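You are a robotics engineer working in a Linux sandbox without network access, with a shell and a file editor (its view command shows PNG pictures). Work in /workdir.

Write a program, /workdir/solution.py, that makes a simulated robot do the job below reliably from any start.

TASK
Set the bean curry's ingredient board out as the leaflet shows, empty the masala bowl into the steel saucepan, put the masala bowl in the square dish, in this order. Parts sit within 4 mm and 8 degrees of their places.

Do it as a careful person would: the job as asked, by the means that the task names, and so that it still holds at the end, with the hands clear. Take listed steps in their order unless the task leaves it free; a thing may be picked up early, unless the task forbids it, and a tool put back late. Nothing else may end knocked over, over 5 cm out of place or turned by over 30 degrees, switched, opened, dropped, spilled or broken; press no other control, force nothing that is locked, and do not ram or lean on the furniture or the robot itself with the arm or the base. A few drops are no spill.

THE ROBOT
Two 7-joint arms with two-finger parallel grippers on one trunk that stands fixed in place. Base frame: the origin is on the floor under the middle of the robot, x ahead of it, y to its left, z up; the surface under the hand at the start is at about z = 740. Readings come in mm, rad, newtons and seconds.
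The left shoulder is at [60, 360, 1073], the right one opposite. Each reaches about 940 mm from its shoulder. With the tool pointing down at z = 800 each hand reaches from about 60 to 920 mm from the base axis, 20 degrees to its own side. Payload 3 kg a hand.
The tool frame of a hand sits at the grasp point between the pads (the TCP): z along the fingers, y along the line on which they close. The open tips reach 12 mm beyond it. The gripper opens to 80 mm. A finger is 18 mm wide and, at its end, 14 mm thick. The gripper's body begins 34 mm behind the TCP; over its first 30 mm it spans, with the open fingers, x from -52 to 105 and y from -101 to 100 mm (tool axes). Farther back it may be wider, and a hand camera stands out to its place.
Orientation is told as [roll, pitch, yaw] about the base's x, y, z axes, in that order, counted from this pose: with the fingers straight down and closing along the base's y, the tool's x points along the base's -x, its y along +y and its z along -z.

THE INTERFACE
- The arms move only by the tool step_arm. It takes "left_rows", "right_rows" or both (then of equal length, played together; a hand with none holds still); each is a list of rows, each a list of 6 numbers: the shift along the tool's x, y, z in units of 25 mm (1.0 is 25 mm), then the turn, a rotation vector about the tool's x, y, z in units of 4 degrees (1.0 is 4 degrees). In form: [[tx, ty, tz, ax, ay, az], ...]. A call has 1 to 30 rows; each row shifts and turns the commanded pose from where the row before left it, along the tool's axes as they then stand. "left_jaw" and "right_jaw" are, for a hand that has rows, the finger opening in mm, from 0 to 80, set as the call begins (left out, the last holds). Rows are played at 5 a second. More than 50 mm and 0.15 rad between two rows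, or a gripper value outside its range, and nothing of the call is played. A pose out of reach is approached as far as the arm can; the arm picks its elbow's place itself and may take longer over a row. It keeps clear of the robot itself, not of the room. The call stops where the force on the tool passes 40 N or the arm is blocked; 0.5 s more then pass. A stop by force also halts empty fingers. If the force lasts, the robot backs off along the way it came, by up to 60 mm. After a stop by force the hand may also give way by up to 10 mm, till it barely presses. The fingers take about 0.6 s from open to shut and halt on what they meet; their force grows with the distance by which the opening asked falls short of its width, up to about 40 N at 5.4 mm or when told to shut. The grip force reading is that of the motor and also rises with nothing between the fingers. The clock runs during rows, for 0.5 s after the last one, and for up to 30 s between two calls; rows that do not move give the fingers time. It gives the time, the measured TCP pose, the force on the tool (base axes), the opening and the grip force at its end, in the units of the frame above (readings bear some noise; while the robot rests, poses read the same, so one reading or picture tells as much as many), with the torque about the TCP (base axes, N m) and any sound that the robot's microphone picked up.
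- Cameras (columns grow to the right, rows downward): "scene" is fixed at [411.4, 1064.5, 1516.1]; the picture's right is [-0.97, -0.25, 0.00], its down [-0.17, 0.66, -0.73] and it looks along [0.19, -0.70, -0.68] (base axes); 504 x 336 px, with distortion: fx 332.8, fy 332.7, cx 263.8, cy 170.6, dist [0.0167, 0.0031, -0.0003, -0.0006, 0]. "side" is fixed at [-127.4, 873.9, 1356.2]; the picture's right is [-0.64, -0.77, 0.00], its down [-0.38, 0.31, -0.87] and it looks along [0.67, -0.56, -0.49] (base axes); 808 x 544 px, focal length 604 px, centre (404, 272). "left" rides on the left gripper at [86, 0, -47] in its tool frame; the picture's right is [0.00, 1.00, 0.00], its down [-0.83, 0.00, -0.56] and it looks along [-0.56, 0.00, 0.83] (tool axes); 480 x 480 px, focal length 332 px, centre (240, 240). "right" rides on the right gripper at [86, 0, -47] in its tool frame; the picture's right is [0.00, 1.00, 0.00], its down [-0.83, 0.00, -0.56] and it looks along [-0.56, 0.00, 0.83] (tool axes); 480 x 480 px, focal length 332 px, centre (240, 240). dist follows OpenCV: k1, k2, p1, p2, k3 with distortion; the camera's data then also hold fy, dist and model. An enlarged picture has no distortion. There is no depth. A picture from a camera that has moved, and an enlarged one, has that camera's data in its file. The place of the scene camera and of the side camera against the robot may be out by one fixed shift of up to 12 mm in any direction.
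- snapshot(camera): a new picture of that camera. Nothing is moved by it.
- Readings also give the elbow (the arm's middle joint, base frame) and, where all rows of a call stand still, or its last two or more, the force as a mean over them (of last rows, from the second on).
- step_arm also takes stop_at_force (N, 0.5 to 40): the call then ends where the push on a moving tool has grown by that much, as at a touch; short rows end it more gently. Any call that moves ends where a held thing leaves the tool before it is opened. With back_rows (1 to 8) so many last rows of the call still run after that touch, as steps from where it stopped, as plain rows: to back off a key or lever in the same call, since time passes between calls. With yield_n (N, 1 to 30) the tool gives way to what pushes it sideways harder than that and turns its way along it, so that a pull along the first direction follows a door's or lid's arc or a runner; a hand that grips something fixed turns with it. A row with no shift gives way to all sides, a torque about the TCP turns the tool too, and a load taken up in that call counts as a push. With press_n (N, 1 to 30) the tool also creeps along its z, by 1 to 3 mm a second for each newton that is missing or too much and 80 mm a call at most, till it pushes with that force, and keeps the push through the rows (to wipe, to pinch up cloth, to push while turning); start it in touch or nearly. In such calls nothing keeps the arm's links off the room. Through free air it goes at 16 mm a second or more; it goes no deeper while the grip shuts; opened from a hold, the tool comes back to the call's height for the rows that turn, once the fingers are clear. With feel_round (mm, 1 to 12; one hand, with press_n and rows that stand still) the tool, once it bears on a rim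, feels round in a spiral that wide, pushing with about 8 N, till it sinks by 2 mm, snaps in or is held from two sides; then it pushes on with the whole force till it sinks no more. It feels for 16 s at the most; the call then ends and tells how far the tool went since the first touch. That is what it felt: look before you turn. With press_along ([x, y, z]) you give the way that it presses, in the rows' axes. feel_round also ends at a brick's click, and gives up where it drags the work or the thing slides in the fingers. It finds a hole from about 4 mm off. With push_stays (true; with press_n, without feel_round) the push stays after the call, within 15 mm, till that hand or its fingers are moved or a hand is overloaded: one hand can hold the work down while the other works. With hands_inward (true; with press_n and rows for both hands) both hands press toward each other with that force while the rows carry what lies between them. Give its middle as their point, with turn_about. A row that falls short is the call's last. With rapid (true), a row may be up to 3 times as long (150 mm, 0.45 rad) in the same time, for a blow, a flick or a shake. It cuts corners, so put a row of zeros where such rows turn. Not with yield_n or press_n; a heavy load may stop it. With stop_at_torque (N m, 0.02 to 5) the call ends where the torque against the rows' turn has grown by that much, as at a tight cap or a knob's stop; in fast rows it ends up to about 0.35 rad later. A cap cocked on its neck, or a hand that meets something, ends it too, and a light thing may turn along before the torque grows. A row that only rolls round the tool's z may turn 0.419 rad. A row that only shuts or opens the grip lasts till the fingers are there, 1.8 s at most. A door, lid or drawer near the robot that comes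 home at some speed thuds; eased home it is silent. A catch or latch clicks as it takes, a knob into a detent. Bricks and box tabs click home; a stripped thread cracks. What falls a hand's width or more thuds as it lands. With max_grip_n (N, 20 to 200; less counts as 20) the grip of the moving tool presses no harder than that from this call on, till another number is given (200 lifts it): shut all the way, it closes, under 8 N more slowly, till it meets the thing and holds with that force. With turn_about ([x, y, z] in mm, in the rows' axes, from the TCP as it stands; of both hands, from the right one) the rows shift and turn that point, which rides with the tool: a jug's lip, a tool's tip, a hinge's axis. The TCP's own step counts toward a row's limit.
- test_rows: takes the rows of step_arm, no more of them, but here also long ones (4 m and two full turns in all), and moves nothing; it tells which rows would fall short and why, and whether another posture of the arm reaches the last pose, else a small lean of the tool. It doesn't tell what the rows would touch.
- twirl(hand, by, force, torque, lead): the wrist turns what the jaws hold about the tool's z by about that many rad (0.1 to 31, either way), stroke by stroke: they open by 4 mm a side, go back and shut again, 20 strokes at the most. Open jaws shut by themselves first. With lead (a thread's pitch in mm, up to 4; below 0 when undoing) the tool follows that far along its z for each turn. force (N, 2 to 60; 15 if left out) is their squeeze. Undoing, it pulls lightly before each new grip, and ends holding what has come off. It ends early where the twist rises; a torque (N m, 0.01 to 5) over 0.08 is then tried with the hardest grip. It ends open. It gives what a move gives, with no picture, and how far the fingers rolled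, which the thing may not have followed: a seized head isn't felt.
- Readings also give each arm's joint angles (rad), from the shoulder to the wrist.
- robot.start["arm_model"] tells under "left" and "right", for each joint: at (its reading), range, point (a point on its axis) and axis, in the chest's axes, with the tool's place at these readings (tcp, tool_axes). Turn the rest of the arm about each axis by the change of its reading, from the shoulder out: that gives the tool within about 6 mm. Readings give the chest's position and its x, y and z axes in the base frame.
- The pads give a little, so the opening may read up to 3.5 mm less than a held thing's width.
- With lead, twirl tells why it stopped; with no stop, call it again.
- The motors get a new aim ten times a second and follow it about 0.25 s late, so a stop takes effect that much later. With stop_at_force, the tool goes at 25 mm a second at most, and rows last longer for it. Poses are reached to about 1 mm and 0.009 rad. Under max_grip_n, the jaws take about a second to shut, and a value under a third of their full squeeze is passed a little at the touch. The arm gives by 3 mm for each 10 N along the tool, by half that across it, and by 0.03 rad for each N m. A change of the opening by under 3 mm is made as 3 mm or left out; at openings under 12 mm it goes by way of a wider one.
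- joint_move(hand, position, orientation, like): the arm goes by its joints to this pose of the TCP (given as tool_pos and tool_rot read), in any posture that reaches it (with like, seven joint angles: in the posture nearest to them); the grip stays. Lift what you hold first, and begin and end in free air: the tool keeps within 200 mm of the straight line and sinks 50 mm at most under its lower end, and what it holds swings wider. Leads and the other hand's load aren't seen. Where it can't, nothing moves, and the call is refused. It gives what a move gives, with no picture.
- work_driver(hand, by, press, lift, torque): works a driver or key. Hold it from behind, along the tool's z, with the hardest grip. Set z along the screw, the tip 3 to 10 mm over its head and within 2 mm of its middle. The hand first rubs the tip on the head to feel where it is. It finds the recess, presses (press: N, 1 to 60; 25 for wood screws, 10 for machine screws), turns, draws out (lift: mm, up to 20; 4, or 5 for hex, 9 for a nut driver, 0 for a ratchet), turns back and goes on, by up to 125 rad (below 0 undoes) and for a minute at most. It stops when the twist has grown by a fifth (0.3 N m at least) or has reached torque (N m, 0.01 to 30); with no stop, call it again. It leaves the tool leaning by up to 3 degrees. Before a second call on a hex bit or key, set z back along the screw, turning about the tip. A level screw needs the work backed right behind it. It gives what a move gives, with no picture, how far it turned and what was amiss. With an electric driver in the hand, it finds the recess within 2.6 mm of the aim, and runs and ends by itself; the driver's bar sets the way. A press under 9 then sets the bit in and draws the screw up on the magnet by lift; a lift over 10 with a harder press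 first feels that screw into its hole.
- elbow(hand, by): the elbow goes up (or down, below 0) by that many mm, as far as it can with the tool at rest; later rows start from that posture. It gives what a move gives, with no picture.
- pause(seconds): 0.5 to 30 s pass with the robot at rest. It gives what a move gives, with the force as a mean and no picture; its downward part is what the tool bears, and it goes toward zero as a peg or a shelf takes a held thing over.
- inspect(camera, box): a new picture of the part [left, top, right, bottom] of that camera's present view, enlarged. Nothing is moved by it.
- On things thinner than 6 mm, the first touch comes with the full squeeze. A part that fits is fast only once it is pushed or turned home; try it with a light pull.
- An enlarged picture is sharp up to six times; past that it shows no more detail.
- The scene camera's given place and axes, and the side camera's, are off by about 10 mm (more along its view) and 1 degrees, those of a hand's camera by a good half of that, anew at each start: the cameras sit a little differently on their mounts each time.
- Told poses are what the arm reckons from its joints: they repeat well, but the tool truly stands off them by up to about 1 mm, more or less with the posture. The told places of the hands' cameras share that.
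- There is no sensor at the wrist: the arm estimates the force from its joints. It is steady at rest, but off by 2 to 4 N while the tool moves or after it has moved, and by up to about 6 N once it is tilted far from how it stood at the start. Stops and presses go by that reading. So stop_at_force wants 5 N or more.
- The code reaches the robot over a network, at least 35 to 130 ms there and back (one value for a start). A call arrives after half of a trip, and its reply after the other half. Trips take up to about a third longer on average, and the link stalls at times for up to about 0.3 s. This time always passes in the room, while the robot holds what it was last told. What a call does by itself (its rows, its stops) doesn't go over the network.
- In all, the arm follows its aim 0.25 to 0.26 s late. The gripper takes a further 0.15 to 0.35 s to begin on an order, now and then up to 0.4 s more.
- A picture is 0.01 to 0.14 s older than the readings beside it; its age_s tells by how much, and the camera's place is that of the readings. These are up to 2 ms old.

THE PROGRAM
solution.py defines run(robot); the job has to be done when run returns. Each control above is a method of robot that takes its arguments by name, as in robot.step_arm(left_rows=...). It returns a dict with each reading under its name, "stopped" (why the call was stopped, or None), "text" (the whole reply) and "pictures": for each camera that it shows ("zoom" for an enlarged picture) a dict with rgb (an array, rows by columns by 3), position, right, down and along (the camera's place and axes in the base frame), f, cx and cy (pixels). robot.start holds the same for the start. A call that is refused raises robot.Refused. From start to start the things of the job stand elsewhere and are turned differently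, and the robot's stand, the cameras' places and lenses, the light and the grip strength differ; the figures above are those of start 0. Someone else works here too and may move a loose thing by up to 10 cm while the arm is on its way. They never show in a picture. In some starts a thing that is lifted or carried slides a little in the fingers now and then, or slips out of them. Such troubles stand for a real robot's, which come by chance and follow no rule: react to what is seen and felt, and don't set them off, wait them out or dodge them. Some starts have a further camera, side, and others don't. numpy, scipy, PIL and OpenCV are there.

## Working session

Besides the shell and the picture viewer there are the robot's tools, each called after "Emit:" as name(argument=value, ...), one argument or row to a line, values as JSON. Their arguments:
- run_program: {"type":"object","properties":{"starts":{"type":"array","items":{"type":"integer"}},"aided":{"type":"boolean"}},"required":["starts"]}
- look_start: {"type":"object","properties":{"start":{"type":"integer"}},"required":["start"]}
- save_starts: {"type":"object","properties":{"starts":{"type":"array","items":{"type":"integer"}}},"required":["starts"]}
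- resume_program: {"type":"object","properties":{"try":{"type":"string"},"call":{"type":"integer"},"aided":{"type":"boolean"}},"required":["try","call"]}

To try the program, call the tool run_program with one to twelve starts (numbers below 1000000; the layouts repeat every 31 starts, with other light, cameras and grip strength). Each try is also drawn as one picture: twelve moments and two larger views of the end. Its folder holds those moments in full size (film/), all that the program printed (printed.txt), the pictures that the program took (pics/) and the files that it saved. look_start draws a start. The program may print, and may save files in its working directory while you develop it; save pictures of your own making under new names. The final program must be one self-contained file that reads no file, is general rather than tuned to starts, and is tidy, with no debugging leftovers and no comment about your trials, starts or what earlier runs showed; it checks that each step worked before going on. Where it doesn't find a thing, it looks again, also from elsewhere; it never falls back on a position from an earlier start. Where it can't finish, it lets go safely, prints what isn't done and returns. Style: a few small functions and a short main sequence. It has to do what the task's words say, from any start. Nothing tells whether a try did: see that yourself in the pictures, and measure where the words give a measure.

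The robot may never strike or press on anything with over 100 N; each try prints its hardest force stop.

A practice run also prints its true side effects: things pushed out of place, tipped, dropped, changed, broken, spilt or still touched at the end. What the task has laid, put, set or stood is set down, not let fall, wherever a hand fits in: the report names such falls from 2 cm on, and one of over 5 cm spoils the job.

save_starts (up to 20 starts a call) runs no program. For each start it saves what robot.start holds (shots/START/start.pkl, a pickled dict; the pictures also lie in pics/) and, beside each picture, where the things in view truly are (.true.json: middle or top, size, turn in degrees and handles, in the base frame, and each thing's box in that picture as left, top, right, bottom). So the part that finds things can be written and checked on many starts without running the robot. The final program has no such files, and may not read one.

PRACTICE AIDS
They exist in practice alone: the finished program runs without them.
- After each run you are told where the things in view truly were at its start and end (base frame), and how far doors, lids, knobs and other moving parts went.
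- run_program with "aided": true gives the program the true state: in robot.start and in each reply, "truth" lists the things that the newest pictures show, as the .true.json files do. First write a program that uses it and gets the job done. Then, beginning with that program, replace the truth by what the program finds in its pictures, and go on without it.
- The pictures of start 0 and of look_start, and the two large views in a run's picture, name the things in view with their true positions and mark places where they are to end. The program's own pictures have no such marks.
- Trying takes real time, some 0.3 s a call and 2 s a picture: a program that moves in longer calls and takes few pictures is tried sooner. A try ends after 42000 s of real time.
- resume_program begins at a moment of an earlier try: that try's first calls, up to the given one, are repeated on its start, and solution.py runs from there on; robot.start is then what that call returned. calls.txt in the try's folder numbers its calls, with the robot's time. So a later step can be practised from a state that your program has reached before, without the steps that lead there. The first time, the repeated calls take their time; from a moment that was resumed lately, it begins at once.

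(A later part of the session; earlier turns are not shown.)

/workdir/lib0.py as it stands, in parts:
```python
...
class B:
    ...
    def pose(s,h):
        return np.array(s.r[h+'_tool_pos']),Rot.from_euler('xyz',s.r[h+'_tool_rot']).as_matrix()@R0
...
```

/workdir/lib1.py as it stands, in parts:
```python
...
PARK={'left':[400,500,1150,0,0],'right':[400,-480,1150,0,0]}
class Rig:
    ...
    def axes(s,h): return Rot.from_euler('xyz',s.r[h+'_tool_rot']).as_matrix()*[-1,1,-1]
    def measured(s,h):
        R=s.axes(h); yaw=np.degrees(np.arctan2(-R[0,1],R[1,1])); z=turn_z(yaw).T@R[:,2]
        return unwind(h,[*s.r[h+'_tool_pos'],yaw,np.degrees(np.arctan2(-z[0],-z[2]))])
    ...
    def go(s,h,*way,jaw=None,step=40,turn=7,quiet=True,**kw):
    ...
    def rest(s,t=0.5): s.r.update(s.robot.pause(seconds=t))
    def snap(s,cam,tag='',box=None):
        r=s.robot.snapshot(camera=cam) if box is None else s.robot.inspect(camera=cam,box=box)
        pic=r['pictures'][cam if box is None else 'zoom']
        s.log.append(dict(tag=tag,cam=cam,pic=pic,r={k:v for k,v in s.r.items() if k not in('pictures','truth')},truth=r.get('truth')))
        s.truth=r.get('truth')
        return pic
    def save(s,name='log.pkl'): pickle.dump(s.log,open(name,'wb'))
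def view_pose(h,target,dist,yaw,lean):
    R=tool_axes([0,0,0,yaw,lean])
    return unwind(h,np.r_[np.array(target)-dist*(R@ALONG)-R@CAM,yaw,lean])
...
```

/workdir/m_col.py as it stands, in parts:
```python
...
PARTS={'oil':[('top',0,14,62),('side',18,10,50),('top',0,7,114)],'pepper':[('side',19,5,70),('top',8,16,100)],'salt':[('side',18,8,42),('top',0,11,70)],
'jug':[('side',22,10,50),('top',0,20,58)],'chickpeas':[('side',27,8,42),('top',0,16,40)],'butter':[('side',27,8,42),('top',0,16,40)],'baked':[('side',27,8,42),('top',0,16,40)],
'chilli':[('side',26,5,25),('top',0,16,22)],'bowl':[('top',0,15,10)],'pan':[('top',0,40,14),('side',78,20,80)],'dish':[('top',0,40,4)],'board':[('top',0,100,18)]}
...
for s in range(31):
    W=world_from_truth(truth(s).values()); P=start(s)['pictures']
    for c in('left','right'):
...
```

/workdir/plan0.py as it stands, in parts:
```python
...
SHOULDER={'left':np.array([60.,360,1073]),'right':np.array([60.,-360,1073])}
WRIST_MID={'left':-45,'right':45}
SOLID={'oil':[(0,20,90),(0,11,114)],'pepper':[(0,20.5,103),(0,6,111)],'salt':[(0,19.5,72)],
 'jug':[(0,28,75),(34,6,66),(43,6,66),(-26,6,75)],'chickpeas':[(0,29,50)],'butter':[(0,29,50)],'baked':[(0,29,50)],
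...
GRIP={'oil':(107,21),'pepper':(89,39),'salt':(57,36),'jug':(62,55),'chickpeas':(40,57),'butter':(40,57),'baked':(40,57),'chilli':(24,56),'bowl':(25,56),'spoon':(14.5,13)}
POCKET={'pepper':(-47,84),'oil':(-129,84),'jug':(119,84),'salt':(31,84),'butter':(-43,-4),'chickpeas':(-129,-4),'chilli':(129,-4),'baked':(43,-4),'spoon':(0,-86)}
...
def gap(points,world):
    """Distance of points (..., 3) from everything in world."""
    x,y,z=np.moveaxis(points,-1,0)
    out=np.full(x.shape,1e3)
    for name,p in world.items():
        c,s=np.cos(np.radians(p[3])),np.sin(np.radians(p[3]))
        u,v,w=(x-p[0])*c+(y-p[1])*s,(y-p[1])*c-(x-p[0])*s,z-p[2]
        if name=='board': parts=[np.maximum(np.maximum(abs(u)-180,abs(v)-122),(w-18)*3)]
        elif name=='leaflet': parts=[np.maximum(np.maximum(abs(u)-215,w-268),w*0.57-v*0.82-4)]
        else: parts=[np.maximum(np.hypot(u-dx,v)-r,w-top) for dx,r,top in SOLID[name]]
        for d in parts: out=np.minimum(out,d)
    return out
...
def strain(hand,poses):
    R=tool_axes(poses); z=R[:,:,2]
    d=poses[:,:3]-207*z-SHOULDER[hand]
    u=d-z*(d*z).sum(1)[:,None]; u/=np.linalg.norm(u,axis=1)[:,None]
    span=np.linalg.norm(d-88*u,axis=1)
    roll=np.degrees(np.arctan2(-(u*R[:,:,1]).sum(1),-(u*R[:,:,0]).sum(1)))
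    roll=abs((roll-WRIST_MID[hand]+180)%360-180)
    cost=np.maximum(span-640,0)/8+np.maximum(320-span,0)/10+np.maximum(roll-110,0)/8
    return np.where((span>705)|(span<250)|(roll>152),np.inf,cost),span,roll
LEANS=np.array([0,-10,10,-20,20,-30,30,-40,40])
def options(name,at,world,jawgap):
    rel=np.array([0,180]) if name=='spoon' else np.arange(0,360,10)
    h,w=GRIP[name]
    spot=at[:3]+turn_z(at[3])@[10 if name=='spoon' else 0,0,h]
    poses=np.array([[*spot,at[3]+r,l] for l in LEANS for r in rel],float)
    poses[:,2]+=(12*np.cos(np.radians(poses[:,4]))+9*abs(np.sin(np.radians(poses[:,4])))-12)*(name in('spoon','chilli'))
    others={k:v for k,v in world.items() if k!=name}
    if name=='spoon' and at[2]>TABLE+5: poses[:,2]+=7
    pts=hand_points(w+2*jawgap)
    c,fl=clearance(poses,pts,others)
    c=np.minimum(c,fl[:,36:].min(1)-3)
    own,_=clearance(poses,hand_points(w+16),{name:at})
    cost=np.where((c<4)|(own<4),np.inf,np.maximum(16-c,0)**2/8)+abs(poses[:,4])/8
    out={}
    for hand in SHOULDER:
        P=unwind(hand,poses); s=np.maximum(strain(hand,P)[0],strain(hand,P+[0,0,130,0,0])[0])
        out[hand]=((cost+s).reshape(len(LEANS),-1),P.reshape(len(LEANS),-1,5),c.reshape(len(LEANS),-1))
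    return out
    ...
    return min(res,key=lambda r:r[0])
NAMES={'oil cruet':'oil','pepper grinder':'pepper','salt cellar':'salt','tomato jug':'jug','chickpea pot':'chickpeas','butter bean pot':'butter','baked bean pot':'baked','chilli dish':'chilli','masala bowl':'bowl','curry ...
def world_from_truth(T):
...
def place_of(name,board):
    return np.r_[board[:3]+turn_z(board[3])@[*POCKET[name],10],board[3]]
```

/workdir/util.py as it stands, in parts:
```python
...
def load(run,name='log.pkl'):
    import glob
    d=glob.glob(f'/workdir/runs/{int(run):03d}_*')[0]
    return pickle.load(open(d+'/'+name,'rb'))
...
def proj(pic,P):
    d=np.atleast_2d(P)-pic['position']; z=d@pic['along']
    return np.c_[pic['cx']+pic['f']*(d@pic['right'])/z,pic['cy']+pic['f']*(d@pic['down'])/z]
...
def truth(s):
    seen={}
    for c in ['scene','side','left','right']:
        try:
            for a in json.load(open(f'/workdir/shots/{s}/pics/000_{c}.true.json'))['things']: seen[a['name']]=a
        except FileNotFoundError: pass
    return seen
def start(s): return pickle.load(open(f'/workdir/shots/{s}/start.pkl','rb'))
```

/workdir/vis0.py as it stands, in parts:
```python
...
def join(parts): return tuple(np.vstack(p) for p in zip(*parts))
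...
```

View /workdir/v/sv.png

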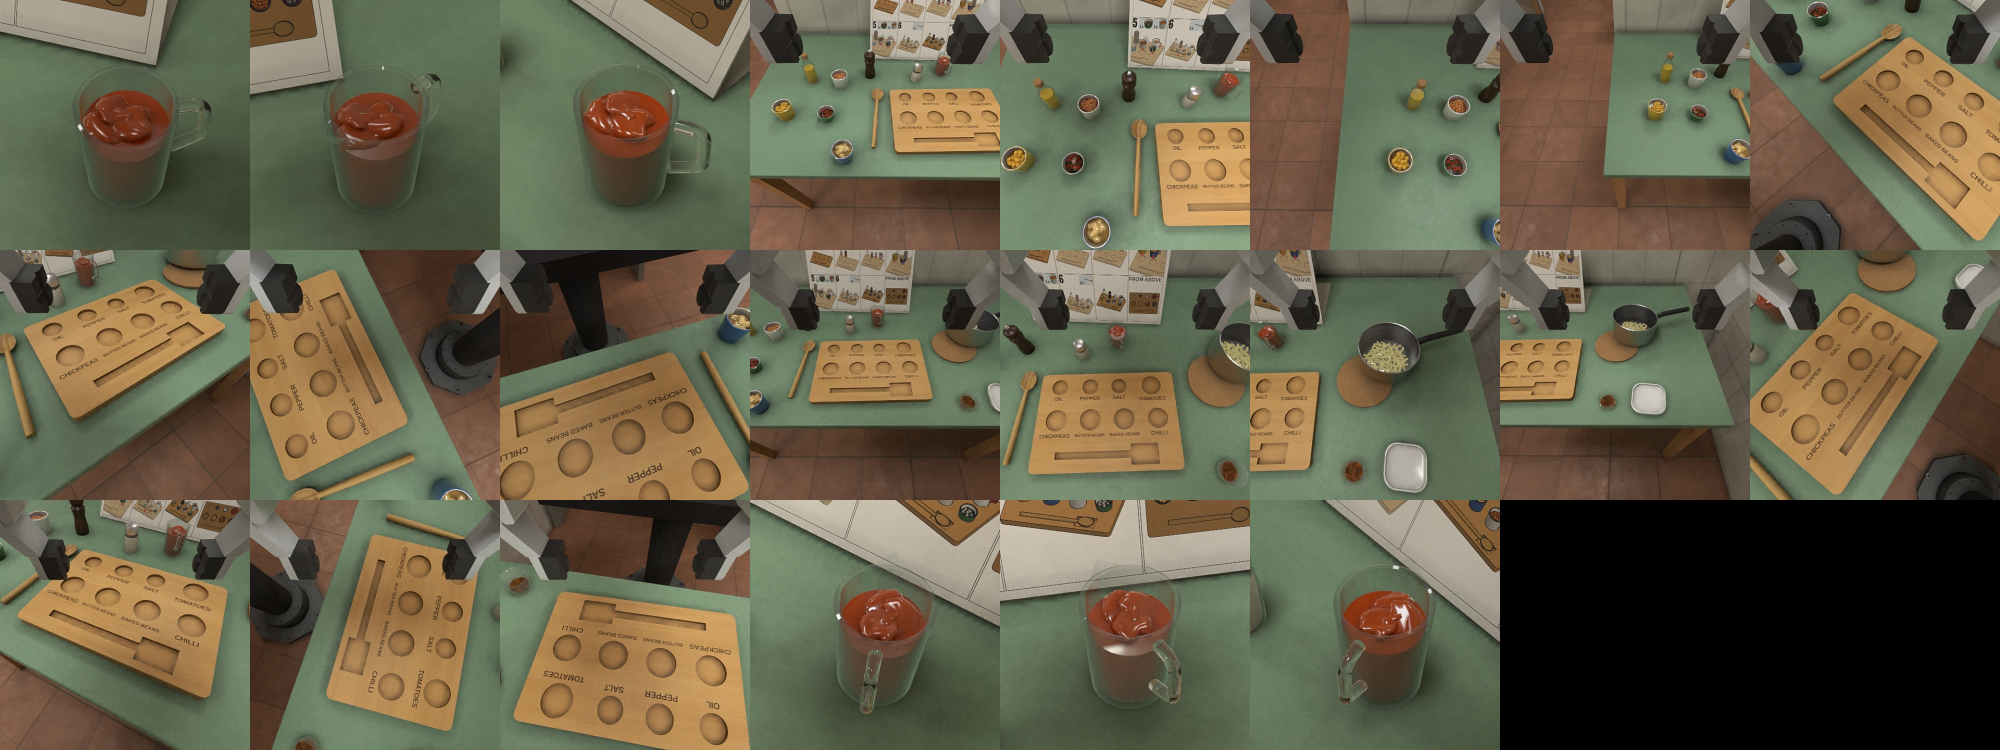

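```bash
cd /workdir; cat > vis1.py <<'E'
import numpy as np, cv2
from scipy.spatial.transform import Rotation as Rot
RNG=np.random.default_rng(0)
TABLE=740.
def turn_z(deg):
    return Rot.from_euler('z',np.asarray(deg,float)[...,None],degrees=True).as_matrix()
def sample(image,uv):
    flat=uv.reshape(-1,2).astype(np.float32); n=len(flat)
    flat=np.resize(flat,(n//1024+1,1024,2))
    out=cv2.remap(image,flat,None,cv2.INTER_LINEAR,borderValue=0)
    return out.reshape(-1,image.shape[2])[:n].reshape(*uv.shape[:-1],-1)
class View:
    def __init__(s,pic,fix=np.zeros(6),opening=80,green=None):
        s.rgb=pic['rgb']; s.f=pic['f']; s.centre=np.array([pic['cx'],pic['cy']])-.5
        s.told=np.array(pic['position'],float),Rot.from_matrix(np.c_[pic['right'],pic['down'],pic['along']])
        s.correct(fix)
        s.log=np.log(cv2.GaussianBlur(s.rgb.astype(np.float32),(0,0),1.0)+12)
        tint=s.log@np.float32([[1,0,1/3],[-1,-1,1/3],[0,1,1/3]])
        g=tint[(tint[...,0]<-.06)&(tint[...,1]<-.1)]
        s.green=np.median(g,0) if len(g)>5000 or green is None else green
        seen=np.ones(s.rgb.shape[:2],np.uint8)
        for side in(-1,1):
            F=np.array([(x,side*(opening/2+t),z) for x in(-13,13) for t,z in((-3,15),(17,15),(-3,-8),(30,-24),(5,-34))])
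            c=(F-[86,0,-47])@np.array([[0,-.827,-.563],[1,0,0],[0,-.563,.827]])
            cv2.fillConvexPoly(seen,cv2.convexHull(np.int32(c[:,:2]/c[:,2:]*s.f+s.centre)),0)
        s.tint=np.dstack([tint-s.green,seen]).astype(np.float32)
    def correct(s,fix):
        s.pos=s.told[0]+s.told[1].apply(fix[:3]); s.axes=(s.told[1]*Rot.from_rotvec(fix[3:],degrees=True)).as_matrix(); return s
    def project(s,P):
        c=(P-s.pos)@s.axes
        return c[...,:2]/np.maximum(c[...,2:],1)*s.f+s.centre
def ring(r,z,n=8,x=0,y=0):
    a=np.linspace(0,2*np.pi,n,endpoint=False)
    return np.c_[x+r*np.cos(a),y+r*np.sin(a),np.full(n,float(z))]
def disc(r,z,x=0): return np.vstack([ring(r,z,7,x),ring(r/2,z,3,x)])
def wall(r,z0,z1): return np.vstack([ring(r,z0,8),ring(r,z1,8)@turn_z(22)])
def grid(*axes): return np.stack(np.meshgrid(*axes,indexing='ij'),-1).reshape(-1,len(axes)).astype(float)
def frame(a,b,z): return np.vstack([grid(np.linspace(-a,a,5)*.85,[-b,b],[z]),grid([-a,a],np.linspace(-b,b,4)*.85,[z])])
GREEN,WOOD,WHITE=(0,0,-.1),(.41,-.24,.15),(.18,.1,.2)
def sheet_pts(u,h): p=grid(u,h); return np.c_[p[:,0],p[:,1]*.574,p[:,1]*.819]
# (points, colour, kind)
LOOKS={
'oil':[(disc(13,62),(.32,-.65,-.05),'top'),(wall(18,15,42),(.25,-.47,-.34),'wall'),(disc(6,114),(.41,-.16,.06),'top'),(ring(30,62),(.35,-.6,-.15),'not')],
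'pepper':[(wall(19,12,55),(.25,-.06,-1.06),'wall'),(ring(14,97),(.33,.02,-.85),'top'),(ring(34,90),(.25,-.02,-1),'not')],
'salt':[(wall(18,12,36),(.18,.06,-.09),'wall'),(disc(10,70),(.19,.17,.3),'top'),(ring(32,60),WHITE,'not')],
'jug':[(wall(22,15,45),(.42,-.02,-.46),'wall'),(disc(18,58),(.78,-.12,-.25),'top'),(ring(38,58),(.6,-.1,-.3),'not')],
'chickpeas':[(wall(27,15,40),(.27,-.42,-.37),'wall'),(disc(16,42),(.46,-.69,-.09),'top'),(ring(40,50),(.4,-.6,-.2),'not')],
'butter':[(wall(27,15,40),(-.08,.27,-.58),'wall'),(disc(16,42),(.34,-.19,.14),'top'),(ring(40,50),WOOD,'not')],
'baked':[(wall(27,15,40),(.12,.07,-.09),'wall'),(disc(16,42),(.57,-.23,-.09),'top'),(ring(40,50),(.5,-.2,-.1),'not')],
'chilli':[(wall(26,8,22),(-.04,-.04,-.45),'wall'),(disc(15,22),(.62,-.12,-.75),'top'),(ring(25.5,30,12),(.14,.08,-.05),'top'),(ring(40,30),(.5,-.1,-.6),'not')],
'bowl':[(disc(15,10),(.63,-.32,-.73),'top'),(ring(30,10,12),(.03,.02,-.12),'top')],
'dish':[(disc(34,4),(.19,.16,.43),'top'),(ring(70,0,12),GREEN,'top')],
'pan':[(disc(35,16),(.22,-.14,.3),'top'),(ring(72,90,12),(.17,.12,-.6),'top'),(ring(100,100,12),(.17,.12,-.6),'not'),(grid(range(120,200,12),[0],[100]),(.15,.12,-1.1),'top')],
'spoon':[(disc(14,8,92),WOOD,'top'),(grid(range(-110,60,20),[0],[10]),WOOD,'top'),(np.vstack([grid(range(-110,60,40),[-16,16],[7]),[[-130,0,7],[130,0,7],[92,29,7],[92,-29,7]]]),WOOD,'not')],
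'board':[(frame(170,114,18),WOOD,'top'),(frame(192,134,18),WOOD,'not')],
'leaflet':[(sheet_pts(np.linspace(-200,200,11),[5,22]),WHITE,'top'),(sheet_pts([-203,203],range(20,200,30)),WHITE,'top'),(grid(np.linspace(-200,200,11),[-12],[0]),GREEN,'top'),(sheet_pts([-225,225],[5,30,60]),GREEN,'top')],
}
def placed(points,poses):
    return points@turn_z(poses[:,3]).transpose(0,2,1)+poses[:,None,:3]
def likeness(name,views,poses,parts=False):
    good=[];bad=0
    for points,colour,kind in LOOKS[name]:
        P=placed(points,poses).astype(np.float32); hit,count=0,1e-3
        for v in views:
            t=sample(v.tint,v.project(P)); w=t[...,3]>.99
            if kind=='wall':
                ray=v.pos-P; out=(P-poses[:,None,:3])[...,:2]
                w&=(ray[...,:2]*out).sum(-1)>.3*np.linalg.norm(ray,axis=-1)*np.linalg.norm(out,axis=-1)
            hit=hit+(w/(1+(((t[...,:3]-np.float32(colour))/np.float32([.13,.18,.42]))**2).sum(-1)**2)).sum(1); count=count+w.sum(1)
        m=hit/(count+1)
        if kind=='not': bad=bad+m
        else: good.append(m)
    if parts: return np.r_[np.ravel(good),bad]
    return np.prod(np.array(good)+.03,0)**(1/len(good))*(1-bad)
def search(score,poses,spread,keep=40,rounds=6):
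    for i in range(rounds):
        best=poses[np.argsort(-score(poses))[:max(4,keep>>i)]]
        poses=np.vstack([best,np.repeat(best,30,0)+RNG.normal(size=(30*len(best),best.shape[1]))*spread*.6**i])
    s=score(poses)
    return poses[s.argmax()],s.max()
def find(name,views):
    if name=='leaflet': poses,spread=grid(range(650,1150,14),range(-300,600,25),[TABLE],range(-114,-60,8)),[8,14,0,4]
    elif name=='board': poses,spread=grid(range(400,850,22),range(-300,450,22),[TABLE],range(-180,0,15)),[12,12,0,8]
    else:
        poses,spread=grid(range(280,1020,10),range(-700,850,10),[TABLE],[0]),[5,5,0,0]
        if name in('spoon','pan'):
            full=LOOKS[name]; LOOKS['tmp']=[(disc(14,8),WOOD,'top'),(ring(32,7),WOOD,'not')] if name=='spoon' else full[:3]
            top=poses[np.argsort(-likeness('tmp',views,poses))[:60]]
            poses=(top[:,None]+grid([0],[0],[0],range(0,360,3))).reshape(-1,4); spread=[5,5,0,3]
            if name=='spoon': poses[:,:3]-=turn_z(poses[:,3])@[92,0,0]
    return search(lambda p:likeness(name,views,p),poses,np.array(spread))
E
cat > t_find.py <<'E'
from util import *; import plan0,time,glob,sys; from vis1 import *
np.set_printoptions(suppress=True,precision=2,linewidth=170)
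for d in sorted(glob.glob('runs/007*')):
    s=int(d.split('start')[1]); L=pickle.load(open(d+'/log.pkl','rb')); W=plan0.world_from_truth(truth(s%31).values())
    V=[View(l['pic']) for l in L if l['tag']=='survey']
    for n in LOOKS.copy():
        if n=='tmp': continue
        t=time.time(); p,sc=find(n,V); e=p-W.get(n,0); e[3]=(e[3]+180)%360-180
        print(s,n.ljust(10),e,round(sc,2),likeness(n,V,p[None],True),round(time.time()-t,1))
E
python3 t_find.py
```

```text
Traceback (most recent call last):
  File "/workdir/t_find.py", line 1, in <module>
    from util import *; import plan0,time,glob,sys; from vis1 import *
                                                    ^^^^^^^^^^^^^^^^^^
  File "/workdir/vis1.py", line 43, in <module>
    'oil':[(disc(13,62),(.32,-.65,-.05),'top'),(wall(18,15,42),(.25,-.47,-.34),'wall'),(disc(6,114),(.41,-.16,.06),'top'),(ring(30,62),(.35,-.6,-.15),'not')],
                                                ~~~~^^^^^^^^^^
  File "/workdir/vis1.py", line 36, in wall
    def wall(r,z0,z1): return np.vstack([ring(r,z0,8),ring(r,z1,8)@turn_z(22)])
                              ~~~~~~~~~^^^^^^^^^^^^^^^^^^^^^^^^^^^^^^^^^^^^^^^^
ValueError: all the input arrays must have same number of dimensions, but the array at index 0 has 2 dimension(s) and the array at index 1 has 3 dimension(s)
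```

```bash
cd /workdir; python3 - <<'E'
s=open('vis1.py').read()
s=s.replace("""    return Rot.from_euler('z',np.asarray(deg,float)[...,None],degrees=True).as_matrix()""","""    return Rot.from_rotvec(np.multiply.outer(deg,[0,0,1.]),degrees=True).as_matrix()""")
open('vis1.py','w').write(s)
E
python3 t_find.py
```

```text
1 oil        [  1.98   0.37   0.   -99.  ] 0.57 [0.67 0.53 0.58 0.09] 0.6
1 pepper     [ 8.35  1.92  0.   72.  ] 0.62 [0.63 0.71 0.12] 0.4
1 salt       [  5.54   0.69   0.   -98.  ] 0.7 [0.86 0.84 0.2 ] 0.4
1 jug        [-3.99 -3.6   0.   63.  ] 0.49 [0.49 0.5  0.06] 0.4
1 chickpeas  [ 336.02 -512.97    0.    177.  ] 0.3 [0.4  0.2  0.03] 0.4
1 butter     [   5.07   -2.15    0.   -180.  ] 0.72 [0.7  0.69 0.01] 0.4
1 baked      [   6.65   -1.05    0.   -179.  ] 0.87 [0.87 0.83 0.  ] 0.4
1 chilli     [  4.15  -0.02   0.   104.  ] 0.57 [0.83 0.3  0.65 0.  ] 0.5
1 bowl       [-3.49 -2.86  0.   80.  ] 0.9 [0.81 0.93 0.  ] 0.2
1 dish       [-9.36  1.9   0.   96.  ] 0.94 [0.9  0.92 0.  ] 0.2
1 pan        [ -0.63 -18.65   0.    -2.8 ] 0.5 [0.75 0.35 0.48 0.08] 0.4
1 spoon      [ 7.24 -2.85  0.    0.28] 0.87 [0.85 0.86 0.02] 0.3
1 board      [  0.86  -0.04   0.   179.87] 0.94 [0.96 0.05] 0.2
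1 leaflet    [883.23  94.92 740.   -90.03] 0.84 [0.71 0.86 0.82 0.87 0.  ] 0.3
8 oil        [-4.72 -3.54  0.   77.  ] 0.76 [0.8  0.69 0.94 0.09] 0.5
8 pepper     [ -6.09  -6.23   0.   134.  ] 0.58 [0.72 0.57 0.14] 0.4
8 salt       [ -8.3  -3.7   0.  168. ] 0.63 [0.86 0.7  0.22] 0.4
8 jug        [ -7.37  -9.17   0.   160.  ] 0.45 [0.57 0.37 0.08] 0.4
8 chickpeas  [-0.22 -1.47  0.   36.  ] 0.64 [0.61 0.66 0.04] 0.4
8 butter     [-4.14 -1.94  0.    9.  ] 0.72 [0.59 0.83 0.01] 0.4
8 baked      [-3.15 -3.25  0.    4.  ] 0.78 [0.85 0.71 0.03] 0.4
8 chilli     [-3.7  -3.43  0.   15.  ] 0.56 [0.58 0.38 0.69 0.01] 0.5
8 bowl       [ -0.57  -3.55   0.   113.  ] 0.83 [0.72 0.87 0.  ] 0.2
8 dish       [-11.94   2.02   0.    96.  ] 0.97 [0.94 0.94 0.  ] 0.2
8 pan        [-17.98  -7.28   0.    -3.2 ] 0.46 [0.53 0.5  0.46 0.12] 0.4
8 spoon      [-10.12  -4.92   0.    -1.82] 0.72 [0.89 0.55 0.02] 0.3
8 board      [-13.21  -6.56   0.     0.06] 0.91 [0.88 0.01] 0.2
8 leaflet    [982.55 -21.43 740.   -93.86] 0.81 [0.81 0.88 0.66 0.78 0.  ] 0.3
```

```bash
cd /workdir; cat >> vis1.py <<'E'
POCKETS=[(-129,84,21),(-47,84,21.5),(31,84,20.5),(119,84,26),(-129,-4,26.4),(-43,-4,26.4),(43,-4,26.4),(129,-4,25.4)]
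def strokes(corners,step=6):
    """Short segments (n, 2, 3) along a polyline."""
    out=[]
    for a,b in zip(np.array(corners[:-1],float),np.array(corners[1:],float)):
        L=np.linalg.norm(b-a); n=max(1,int(L/step))
        out+=[(p,p+(b-a)/L*.2) for p in np.linspace(a,b,2*n+1)[1::2]]
    return np.array(out)
def hoop(r,z,n=48,x=0,y=0):
    p=ring(r,z,n); return np.stack([p,p@turn_z(.5).T],1)+[x,y,0]
SLOT=[(-122.5,-94.2),(57,-94.2),(57,-109),(122.5,-109),(122.5,-63),(57,-63),(57,-77.8),(-122.5,-77.8),(-122.5,-94.2)]
BOARD_EDGES=np.vstack([hoop(r,18,36,x,y) for x,y,r in POCKETS]+[strokes([(*p,18) for p in SLOT])]+
  [strokes([(*a,18),(*b,18)],9) for a,b in[((-165,122),(165,122)),((180,107),(180,-107)),((165,-122),(-165,-122)),((-180,-107),(-180,107))]])
def trace(view,edges,pose):
    uv=view.project(edges@turn_z(pose[3]).T+pose[:3]); t=uv[:,1]-uv[:,0]
    return uv[:,0],t[:,::-1]*[-1,1]/np.linalg.norm(t,axis=1)[:,None]
from scipy.optimize import least_squares
def fit_board(views,pose,fix=None,windows=(12,7,4,2.5,2)):
    x=np.r_[pose,np.zeros(6) if fix is None else fix]; free=[0,1,3] if fix is None else list(range(10))
    def traces(x): return [trace(v if fix is None else v.correct(x[4:]),BOARD_EDGES,x) for v in views]
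    for w in windows:
        marks=[]; d=np.arange(-w,w+.1,.25)
        for v,(uv,n) in zip(views,traces(x)):
            path=uv[:,None]+d[:,None]*n[:,None]
            rise=np.gradient(sample(v.log,path)[...,0],axis=1)*4; k=rise.argmax(1)
            seen=(sample(v.tint,path)[...,3]>.99).all(1)
            marks.append((uv+d[k,None]*n,n,seen&(rise.max(1)>.015)&(k>0)&(k<len(d)-1),seen))
        def misses(q):
            x[free]=q
            return np.concatenate([((uv-at)*n).sum(1)[ok] for (uv,_),(at,n,ok,_) in zip(traces(x),marks)])
        o=least_squares(misses,x[free],loss='cauchy',f_scale=w/8,x_scale='jac',max_nfev=15); misses(o.x)
    return x[:4],x[4:],(abs(o.fun)<1).sum()/(1+sum(m[3].sum() for m in marks)),np.median(abs(o.fun))
E
cat > t_cal.py <<'E'
from util import *; import plan0,time,glob,sys; from vis1 import *
np.set_printoptions(suppress=True,precision=2,linewidth=170)
for d in sorted(glob.glob('runs/007*')):
    s=int(d.split('start')[1]); L=pickle.load(open(d+'/log.pkl','rb')); W=plan0.world_from_truth(truth(s%31).values())
    V=[View(l['pic']) for l in L if l['tag']=='survey']; p,sc=find('board',V)
    FIX={}
    for h in('left','right'):
        C=[View(l['pic']) for l in L if l['tag']=='calib' and l['cam']==h]
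        for flip in(0,180):
            t=time.time(); q,fix,sup,med=fit_board(C,p+[0,0,0,flip],np.zeros(6),(20,12,7,4,2.5,2)); print(s,h,q-W['board'],fix,round(sup,2),round(med,2),round(time.time()-t,1))
            if sup>.7: FIX[h]=fix; Q=q
        for v in C: v.correct(FIX[h]); print('   ',fit_board([v],Q,None,(3,2))[0]-Q)
    V=[View(l['pic'],FIX[l['cam']]) for l in L if l['tag']=='survey']
    for n in LOOKS.copy():
        if n in('tmp','leaflet'): continue
        p,sc=find(n,V); e=p-W.get(n,0); e[3]=(e[3]+180)%360-180
        print(s,n.ljust(10),e[[0,1,3]],round(sc,2),likeness(n,V,W[n][None],True))
E
python3 t_cal.py
```

```text
1 left [   1.12    0.8     0.99 -179.83] [-1.2  -2.05  4.43  0.48  0.16  0.48] 0.27 0.27 0.4
1 left [ 1.15  0.8   0.16 -0.03] [-1.14 -3.42  4.56  0.29  0.14  0.69] 0.99 0.25 0.3
    [0.06 0.03 0.   0.02]
    [-0.07  0.03  0.    0.01]
    [ 0.08 -0.01  0.    0.  ]
    [-0.1   0.03  0.   -0.02]
1 right [   8.58   -0.36   -1.12 -180.57] [ 3.09  7.46 -3.3   0.43 -0.31  0.72] 0.33 0.46 0.4
1 right [ 0.63 -0.59 -1.78 -0.58] [ 2.87  6.99 -3.14  0.38 -0.29  0.69] 0.99 0.25 0.3
    [ 0.03 -0.09  0.   -0.01]
    [ 0.06 -0.03  0.   -0.04]
    [-0.08 -0.05  0.    0.05]
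    [0.02 0.2  0.   0.02]
1 oil        [ -1.22  -1.3  -99.  ] 0.73 [0.87 0.6  0.93 0.1 ]
1 pepper     [-0.02 -0.7  72.  ] 0.66 [0.69 0.64 0.12]
1 salt       [  5.47   1.13 -98.  ] 0.71 [0.85 0.81 0.2 ]
1 jug        [-0.13 -2.06 63.  ] 0.58 [0.54 0.55 0.09]
1 chickpeas  [ 337.01 -506.42  177.  ] 0.32 [0.   0.75 0.  ]
1 butter     [   0.77    0.82 -180.  ] 0.74 [0.61 0.75 0.01]
1 baked      [   3.18    0.2  -179.  ] 0.93 [0.9  0.82 0.01]
1 chilli     [  1.79   4.56 104.  ] 0.55 [0.85 0.25 0.63 0.  ]
1 bowl       [ 1.    1.17 80.  ] 0.92 [0.82 0.93 0.  ]
1 dish       [-6.92  5.05 96.  ] 0.95 [0.9  0.91 0.  ]
1 pan        [-10.03  -5.22  -0.82] 0.55 [0.74 0.35 0.28 0.1 ]
1 spoon      [7.08 1.37 0.25] 0.93 [0.87 0.92 0.01]
1 board      [  -0.6     2.86 -179.57] 1.0 [0.97 0.01]
8 left [ 0.43 -0.43  0.32  0.76] [-1.7   0.74  4.39 -0.32  0.46 -0.64] 1.0 0.24 0.3
8 left [ -6.61   0.84   0.14 181.7 ] [-3.33  0.65  4.93 -0.31  0.76 -1.45] 0.34 0.37 0.4
    [-0.02 -0.08  0.    0.06]
    [-0.    0.09  0.    0.02]
    [-0.04 -0.02  0.   -0.03]
    [-0.03  0.05  0.   -0.02]
8 right [-0.05  0.4  -1.71  0.45] [  3.8    3.75 -11.41  -0.44   0.12   0.07] 0.99 0.25 0.3
8 right [ -8.22   0.2   -1.64 180.51] [  3.96   3.64 -11.14  -0.45   0.1    0.01] 0.33 0.39 0.3
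    [0.03 0.02 0.   0.01]
    [-0.07 -0.    0.    0.01]
    [0.03 0.01 0.   0.01]
    [-0. -0.  0. -0.]
8 oil        [-0.17  0.84 77.  ] 0.76 [0.82 0.69 0.95 0.09]
8 pepper     [ -3.1   -1.12 134.  ] 0.63 [0.76 0.54 0.12]
8 salt       [  0.49   0.55 168.  ] 0.74 [0.91 0.86 0.19]
8 jug        [ -0.38  -0.9  160.  ] 0.51 [0.64 0.47 0.03]
8 chickpeas  [-1.38 -0.03 36.  ] 0.67 [0.56 0.77 0.06]
8 butter     [ 1.72 -1.57  9.  ] 0.76 [0.7  0.77 0.01]
8 baked      [1.45 0.26 4.  ] 0.84 [0.93 0.71 0.01]
8 chilli     [ 2.68 -1.39 15.  ] 0.61 [0.63 0.24 0.63 0.  ]
8 bowl       [  1.2   -0.23 113.  ] 0.91 [0.77 0.94 0.  ]
8 dish       [ 0.42 -9.08 96.  ] 0.98 [0.94 0.95 0.  ]
8 pan        [-9.38  0.36 -3.15] 0.48 [0.55 0.4  0.02 0.12]
8 spoon      [ 6.66 -2.53 -0.12] 0.96 [0.91 0.94 0.01]
8 board      [-1.7   1.41  0.95] 1.0 [0.98 0.01]
```

```bash
cd /workdir; python3 - <<'E'
s=open('vis1.py').read()
s=s.replace("m=hit/(count+1)","m=(hit+.5*(kind=='wall'))/(count+1)")
open('vis1.py','w').write(s)
from util import *; import vis1
out={}
for s in range(31):
    P=start(s)['pictures']; V=[vis1.View(P[c]) for c in('left','right')]
    p,sc=vis1.find('leaflet',V); out[s]=p; b=truth(s)['ingredient board']['centre']
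    print(s,np.round(p[:2]-b[:2]),round(p[3]),round(sc,2),end=' | ')
pickle.dump(out,open('leaflets.pkl','wb'))
E
cat > t_plan.py <<'E'
from util import *; from plan0 import *
LF=pickle.load(open('leaflets.pkl','rb'))
np.set_printoptions(suppress=True,precision=0,linewidth=170)
print()
for s in range(31):
    W=world_from_truth(truth(s).values()); W['leaflet']=LF[s]; o=[]
    for n in POCKET:
        goal=place_of(n,W['board'])
        c,h,a,b,ga,gb=best(n,A:=options(n,W[n],W,8),Bq:=options(n,goal,W,4))
        if c>1e9: o.append(f"{n[:4]}:NONE(pick {[round(A[k][0].min(),0) for k in A]} place {[round(Bq[k][0].min(),0) for k in A]})")
        elif c>12: o.append(f"{n[:4]}:{h[0]}{a[4]:.0f} c{c:.0f} g{ga:.0f}/{gb:.0f}")
        W[n]=goal
    print(s,' '.join(o))
E
python3 t_plan.py
```

```text
0 [328.  44.] -88 0.86 | 1 [305.  89.] -86 0.84 | 2 [288.  60.] -89 0.86 | 3 [298. 107.] -93 0.88 | 4 [252.  18.] -87 0.87 | 5 [265. 104.] -91 0.83 | 6 [311. 126.] -89 0.84 | 7 [327. 129.] -85 0.88 | 8 [306.  38.] -93 0.87 | 9 [324.  80.] -88 0.88 | 10 [270.  89.] -89 0.85 | 11 [324.  74.] -84 0.92 | 12 [307.  94.] -90 0.85 | 13 [320.  88.] -92 0.9 | 14 [274. 196.] -91 0.79 | 15 [282. 128.] -82 0.86 | 16 [260.  14.] -82 0.86 | 17 [348.  71.] -87 0.94 | 18 [324.  58.] -90 0.68 | 19 [260.  42.] -90 0.87 | 20 [338.  80.] -88 0.88 | 21 [248. 195.] -87 0.89 | 22 [316. 163.] -97 0.84 | 23 [304.   5.] -92 0.89 | 24 [325.  60.] -92 0.85 | 25 [292.  59.] -93 0.89 | 26 [240. 140.] -89 0.83 | 27 [302. 106.] -86 0.86 | 28 [338.  66.] -89 0.79 | 29 [324. 113.] -90 0.92 | 30 [312.  83.] -90 0.88 | 
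0 spoo:l0 c17 g46/4
1 oil:NONE(pick [np.float64(inf), np.float64(inf)] place [np.float64(0.0), np.float64(0.0)]) spoo:l0 c17 g46/4
2 spoo:l0 c26 g7/4
3 spoo:NONE(pick [np.float64(inf), np.float64(inf)] place [np.float64(17.0), np.float64(17.0)])
4 spoo:NONE(pick [np.float64(17.0), np.float64(inf)] place [np.float64(17.0), np.float64(17.0)])
5 jug:NONE(pick [np.float64(12.0), np.float64(inf)] place [np.float64(4.0), np.float64(1.0)]) bake:l30 c12 g42/11 spoo:l0 c17 g19/4
6 oil:NONE(pick [np.float64(inf), np.float64(inf)] place [np.float64(0.0), np.float64(inf)]) spoo:l0 c22 g9/4
7 spoo:NONE(pick [np.float64(4.0), np.float64(8.0)] place [np.float64(17.0), np.float64(17.0)])
8 oil:NONE(pick [np.float64(inf), np.float64(inf)] place [np.float64(5.0), np.float64(inf)]) jug:NONE(pick [np.float64(inf), np.float64(inf)] place [np.float64(13.0), np.float64(0.0)]) salt:NONE(pick [np.float64(inf), np.float64(inf)] place [np.float64(inf), np.float64(1.0)]) chil:l-20 c13 g38/12 bake:l30 c12 g46/11 spoo:NONE(pick [np.float64(inf), np.float64(inf)] place [np.float64(17.0), np.float64(17.0)])
9 oil:NONE(pick [np.float64(inf), np.float64(inf)] place [np.float64(0.0), np.float64(inf)]) spoo:NONE(pick [np.float64(inf), np.float64(inf)] place [np.float64(17.0), np.float64(17.0)])
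10 spoo:NONE(pick [np.float64(inf), np.float64(inf)] place [np.float64(17.0), np.float64(17.0)])
11 spoo:NONE(pick [np.float64(inf), np.float64(inf)] place [np.float64(17.0), np.float64(17.0)])
12 oil:NONE(pick [np.float64(inf), np.float64(inf)] place [np.float64(0.0), np.float64(inf)]) spoo:NONE(pick [np.float64(inf), np.float64(inf)] place [np.float64(17.0), np.float64(17.0)])
13 spoo:NONE(pick [np.float64(inf), np.float64(inf)] place [np.float64(17.0), np.float64(17.0)])
14 jug:r-30 c13 g55/64 bake:l30 c12 g17/11 spoo:NONE(pick [np.float64(inf), np.float64(inf)] place [np.float64(17.0), np.float64(17.0)])
15 spoo:NONE(pick [np.float64(inf), np.float64(inf)] place [np.float64(17.0), np.float64(17.0)])
16 jug:NONE(pick [np.float64(24.0), np.float64(inf)] place [np.float64(3.0), np.float64(1.0)]) spoo:NONE(pick [np.float64(inf), np.float64(inf)] place [np.float64(17.0), np.float64(17.0)])
17 spoo:NONE(pick [np.float64(inf), np.float64(inf)] place [np.float64(17.0), np.float64(17.0)])
18 spoo:NONE(pick [np.float64(inf), np.float64(inf)] place [np.float64(17.0), np.float64(17.0)])
19 spoo:NONE(pick [np.float64(2.0), np.float64(2.0)] place [np.float64(17.0), np.float64(17.0)])
20 spoo:l0 c32 g5/4
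21 spoo:l0 c30 g6/4
22 spoo:NONE(pick [np.float64(inf), np.float64(inf)] place [np.float64(17.0), np.float64(17.0)])
23 spoo:NONE(pick [np.float64(inf), np.float64(inf)] place [np.float64(17.0), np.float64(17.0)])
24 spoo:NONE(pick [np.float64(14.0), np.float64(inf)] place [np.float64(17.0), np.float64(17.0)])
25 spoo:NONE(pick [np.float64(inf), np.float64(inf)] place [np.float64(17.0), np.float64(17.0)])
26 spoo:NONE(pick [np.float64(inf), np.float64(inf)] place [np.float64(17.0), np.float64(17.0)])
27 spoo:l0 c18 g22/4
28 oil:NONE(pick [np.float64(inf), np.float64(inf)] place [np.float64(0.0), np.float64(inf)]) jug:NONE(pick [np.float64(11.0), np.float64(9.0)] place [np.float64(1.0), np.float64(0.0)]) spoo:NONE(pick [np.float64(inf), np.float64(inf)] place [np.float64(17.0), np.float64(17.0)])
29 spoo:NONE(pick [np.float64(inf), np.float64(inf)] place [np.float64(17.0), np.float64(17.0)])
30 spoo:NONE(pick [np.float64(inf), np.float64(inf)] place [np.float64(17.0), np.float64(17.0)])
```

```bash
cd /workdir; python3 - <<'E'
s=open('plan0.py').read()
s=s.replace("'oil':[(0,20,90),(0,11,114)]","'oil':[(0,20,76),(0,15,86),(0,11,114)]")
s=s.replace("np.maximum(np.hypot(u-dx,v)-r,w-top)","np.maximum(np.hypot(u-dx,v)-r,(w-top)*2)")
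s=s.replace("(span>705)","(span>712)").replace("LEANS=np.array([0,-10,10,-20,20,-30,30,-40,40])","LEANS=np.array([0,-10,10,-20,20,-30,30,-40,40,-50,50])")
s=s.replace("""    rel=np.array([0,180]) if name=='spoon' else np.arange(0,360,10)
    h,w=GRIP[name]
    spot=at[:3]+turn_z(at[3])@[10 if name=='spoon' else 0,0,h]
    poses=np.array([[*spot,at[3]+r,l] for l in LEANS for r in rel],float)
""","""    rel=[(x,r) for x in range(-90,51,10) for r in(0,180)] if name=='spoon' else [(0,r) for r in range(0,360,10)]
    h,w=GRIP[name]; T=turn_z(at[3])
    poses=np.array([[*(at[:3]+T@[x,0,h]),at[3]+r,l] for l in LEANS for x,r in rel],float)
    off=np.array([abs(x-20)/15*(name=='spoon') for l in LEANS for x,r in rel])
""").replace("+abs(poses[:,4])/8","+abs(poses[:,4])/8+off")
open('plan0.py','w').write(s)
s=open('t_plan.py').read()
s=s.replace("round(A[k][0].min(),0)","float(A[k][0].min().round())").replace("round(Bq[k][0].min(),0)","float(Bq[k][0].min().round())").replace("c>12","c>15")
s=s.replace("g{ga:.0f}/{gb:.0f}","g{ga:.0f}/{gb:.0f}\"+(f\" x{(turn_z(goal[3]).T@(b[:3]-goal[:3]))[0]:.0f}\" if n=='spoon' else '')+\"")
open('t_plan.py','w').write(s)
E
python3 t_plan.py
```

```text
0 spoo:l0 c17 g46/4 x20
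1 spoo:l0 c17 g46/4 x20
2 spoo:l0 c19 g17/4 x0
3 spoo:l0 c30 g10/4 x-50
4 spoo:l0 c23 g21/4 x-30
5 jug:NONE(pick [12.0, inf] place [4.0, 1.0]) spoo:l0 c17 g20/4 x20
6 spoo:l0 c19 g18/4 x0
7 spoo:l0 c27 g46/4 x20
8 jug:r-40 c20 g15/47 salt:NONE(pick [13.0, inf] place [18.0, 1.0]) spoo:l0 c30 g19/4 x-80
9 spoo:l0 c25 g16/4 x-40
10 spoo:l0 c26 g20/4 x-50
11 spoo:l0 c39 g8/4 x-90
12 spoo:l0 c26 g12/4 x-40
13 spoo:l0 c32 g12/4 x-70
14 spoo:l0 c27 g15/4 x-60
15 spoo:l0 c26 g15/4 x-50
16 jug:l-10 c30 g7/71 spoo:l0 c26 g15/4 x-50
17 spoo:NONE(pick [19.0, 17.0] place [17.0, 17.0])
18 spoo:l0 c33 g11/4 x-70
19 spoo:l0 c20 g14/4 x0
20 spoo:l0 c26 g7/4 x20
21 spoo:l0 c19 g15/4 x0
22 spoo:l0 c30 g14/4 x-80
23 spoo:l30 c38 g9/4 x50
24 spoo:l0 c20 g14/4 x40
25 spoo:l0 c25 g13/4 x-40
26 spoo:l0 c28 g14/4 x-60
27 spoo:l0 c18 g23/4 x20
28 jug:r-20 c25 g74/46 spoo:l0 c32 g14/4 x-90
29 spoo:l0 c32 g14/4 x-90
30 spoo:l0 c29 g17/4 x-70
```

```bash
cd /workdir
cat > exp1.py <<'E'
SURVEY={'left':[[420,170,1150,0,0],[680,200,1130,0,12],[680,520,1130,0,12],[420,560,1150,0,0]],
        'right':[[420,-80,1150,0,0],[680,-110,1130,0,12],[680,-400,1130,0,12],[420,-400,1150,0,0]]}
np.set_printoptions(suppress=True,precision=1,linewidth=170)
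def tr(b,n):
    for a in b.truth or []:
        if NAMES.get(a['name'])==n: return a['centre'],a['yaw'],a['tilt'],a['foot_top_z']
def up(p,z): q=np.array(p,float); q[2]=z; return q
def setup(robot):
    b=Rig(robot); W=world_from_truth(robot.start['truth']); b.fix={}; b.board={}; V=[]
    b.go('right',PARK['right'])
    for h in SURVEY:
        for p in SURVEY[h]:
            b.go(h,p); b.rest(); V.append(View(b.snap(h,'survey')))
        d=SHOULDER[h][:2]-W['board'][:2]; c=np.r_[W['board'][:2]+d/np.linalg.norm(d)*max(0,np.linalg.norm(d)-620),758]
        head=np.degrees(np.arctan2(-d[1],-d[0])); C=[]
        for turn,dist,lean in[(-125,340,15),(-45,280,-15),(35,340,30),(120,320,5)]:
            b.go(h,view_pose(h,c,dist,head+WRIST_MID[h]+turn*np.sign(WRIST_MID[h]),lean)); b.rest(); C.append(View(b.snap(h,'calib')))
        b.board[h],b.fix[h],sup,_=fit_board(C,W['board'],np.zeros(6),(20,12,7,4,2.5,2)); print(h,b.board[h],b.fix[h],sup)
        for v in V[-4:]: v.correct(b.fix[h])
        b.go(h,PARK[h])
    W['leaflet']=find('leaflet',V)[0]
    return b,W
def pick(b,W,n,h,A):
    w=GRIP[n][1]; other='left' if h=='right' else 'right'
    if np.linalg.norm(b.measured(other)[:3]-PARK[other][:3])>20: b.go(other,PARK[other])
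    b.go(h,up(b.measured(h),max(b.measured(h)[2],950)),up(A,950),A+[0,0,70,0,0],jaw=w+16); b.rest(); b.snap(h,'pre '+n)
    now=world_from_truth(b.truth)
    for k in now:
        if k in W and np.linalg.norm(now[k][:2]-W[k][:2])>6: print('MOVED',k,W[k],now[k]); W[k]=now[k]; A=None if k==n else A
    if A is None: return False
    b.go(h,A,stop_at_force=6); b.snap(h,'at '+n)
    r=b.go(h,A,jaw=0); b.rest(); b.snap(h,'shut '+n); print(' shut',b.measured(h),b.r[h+'_opening'],b.r[h+'_grip_force'],tr(b,n))
    b.go(h,A+[0,0,40,0,0],step=15); b.rest(); b.snap(h,'lift '+n); print(' lift',b.measured(h),b.r[h+'_opening'],b.r[h+'_force'],tr(b,n))
    return True
def put(b,W,n,h,Bp,hz=170):
    w=GRIP[n][1]; z=TABLE+hz+GRIP[n][0]-20
    b.go(h,up(b.measured(h),z),up(Bp,z),Bp+[0,0,20,0,0],step=30); b.rest(); b.snap(h,'hover '+n); print(' hover',b.measured(h),b.r[h+'_opening'],tr(b,n))
    r=b.go(h,Bp-[0,0,3*(n!='spoon'),0,0],stop_at_force=5,step=3); b.snap(h,'down '+n); dz=b.measured(h)[2]-Bp[2]; print(' down',round(dz,1),b.measured(h),b.r[h+'_force'],tr(b,n))
    if dz>3 and n!='spoon':
        R=b.axes(h)
        r=b.robot.step_arm(**{h+'_rows':[[0]*6]*10},press_n=6,feel_round=5,press_along=(R.T@[0,0,-1.]).tolist()); b.r.update(r)
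        b.snap(h,'felt '+n); print(' felt',b.measured(h),r['stopped'],[l for l in r['text'].split('\n') if not l.startswith(('left_','right_','chest'))],tr(b,n))
    p=b.measured(h); b.go(h,p,p,p,p,jaw=w+9); b.go(h,p+[0,0,80,0,0],step=20); b.rest(); b.snap(h,'after '+n); print(' after',tr(b,n))
def run(robot):
    b,W=setup(robot)
    try:
      for n in POCKET:
        for attempt in range(3):
            goal=place_of(n,W['board'])
            c,h,A,Bp,ga,gb=best(n,options(n,W[n],W,8),options(n,goal,W,4))
            print(n,h,round(c,1),A,Bp,'goal',goal,flush=True)
            if c>1e9: break
            if pick(b,W,n,h,A):
                g=place_of(n,b.board[h]); Bp[:2]+=g[:2]-goal[:2]
                put(b,W,n,h,Bp); W[n]=goal; break
    finally: b.save()
E
cat plan0.py vis1.py lib1.py exp1.py > solution.py
```

```text
(no output)
```

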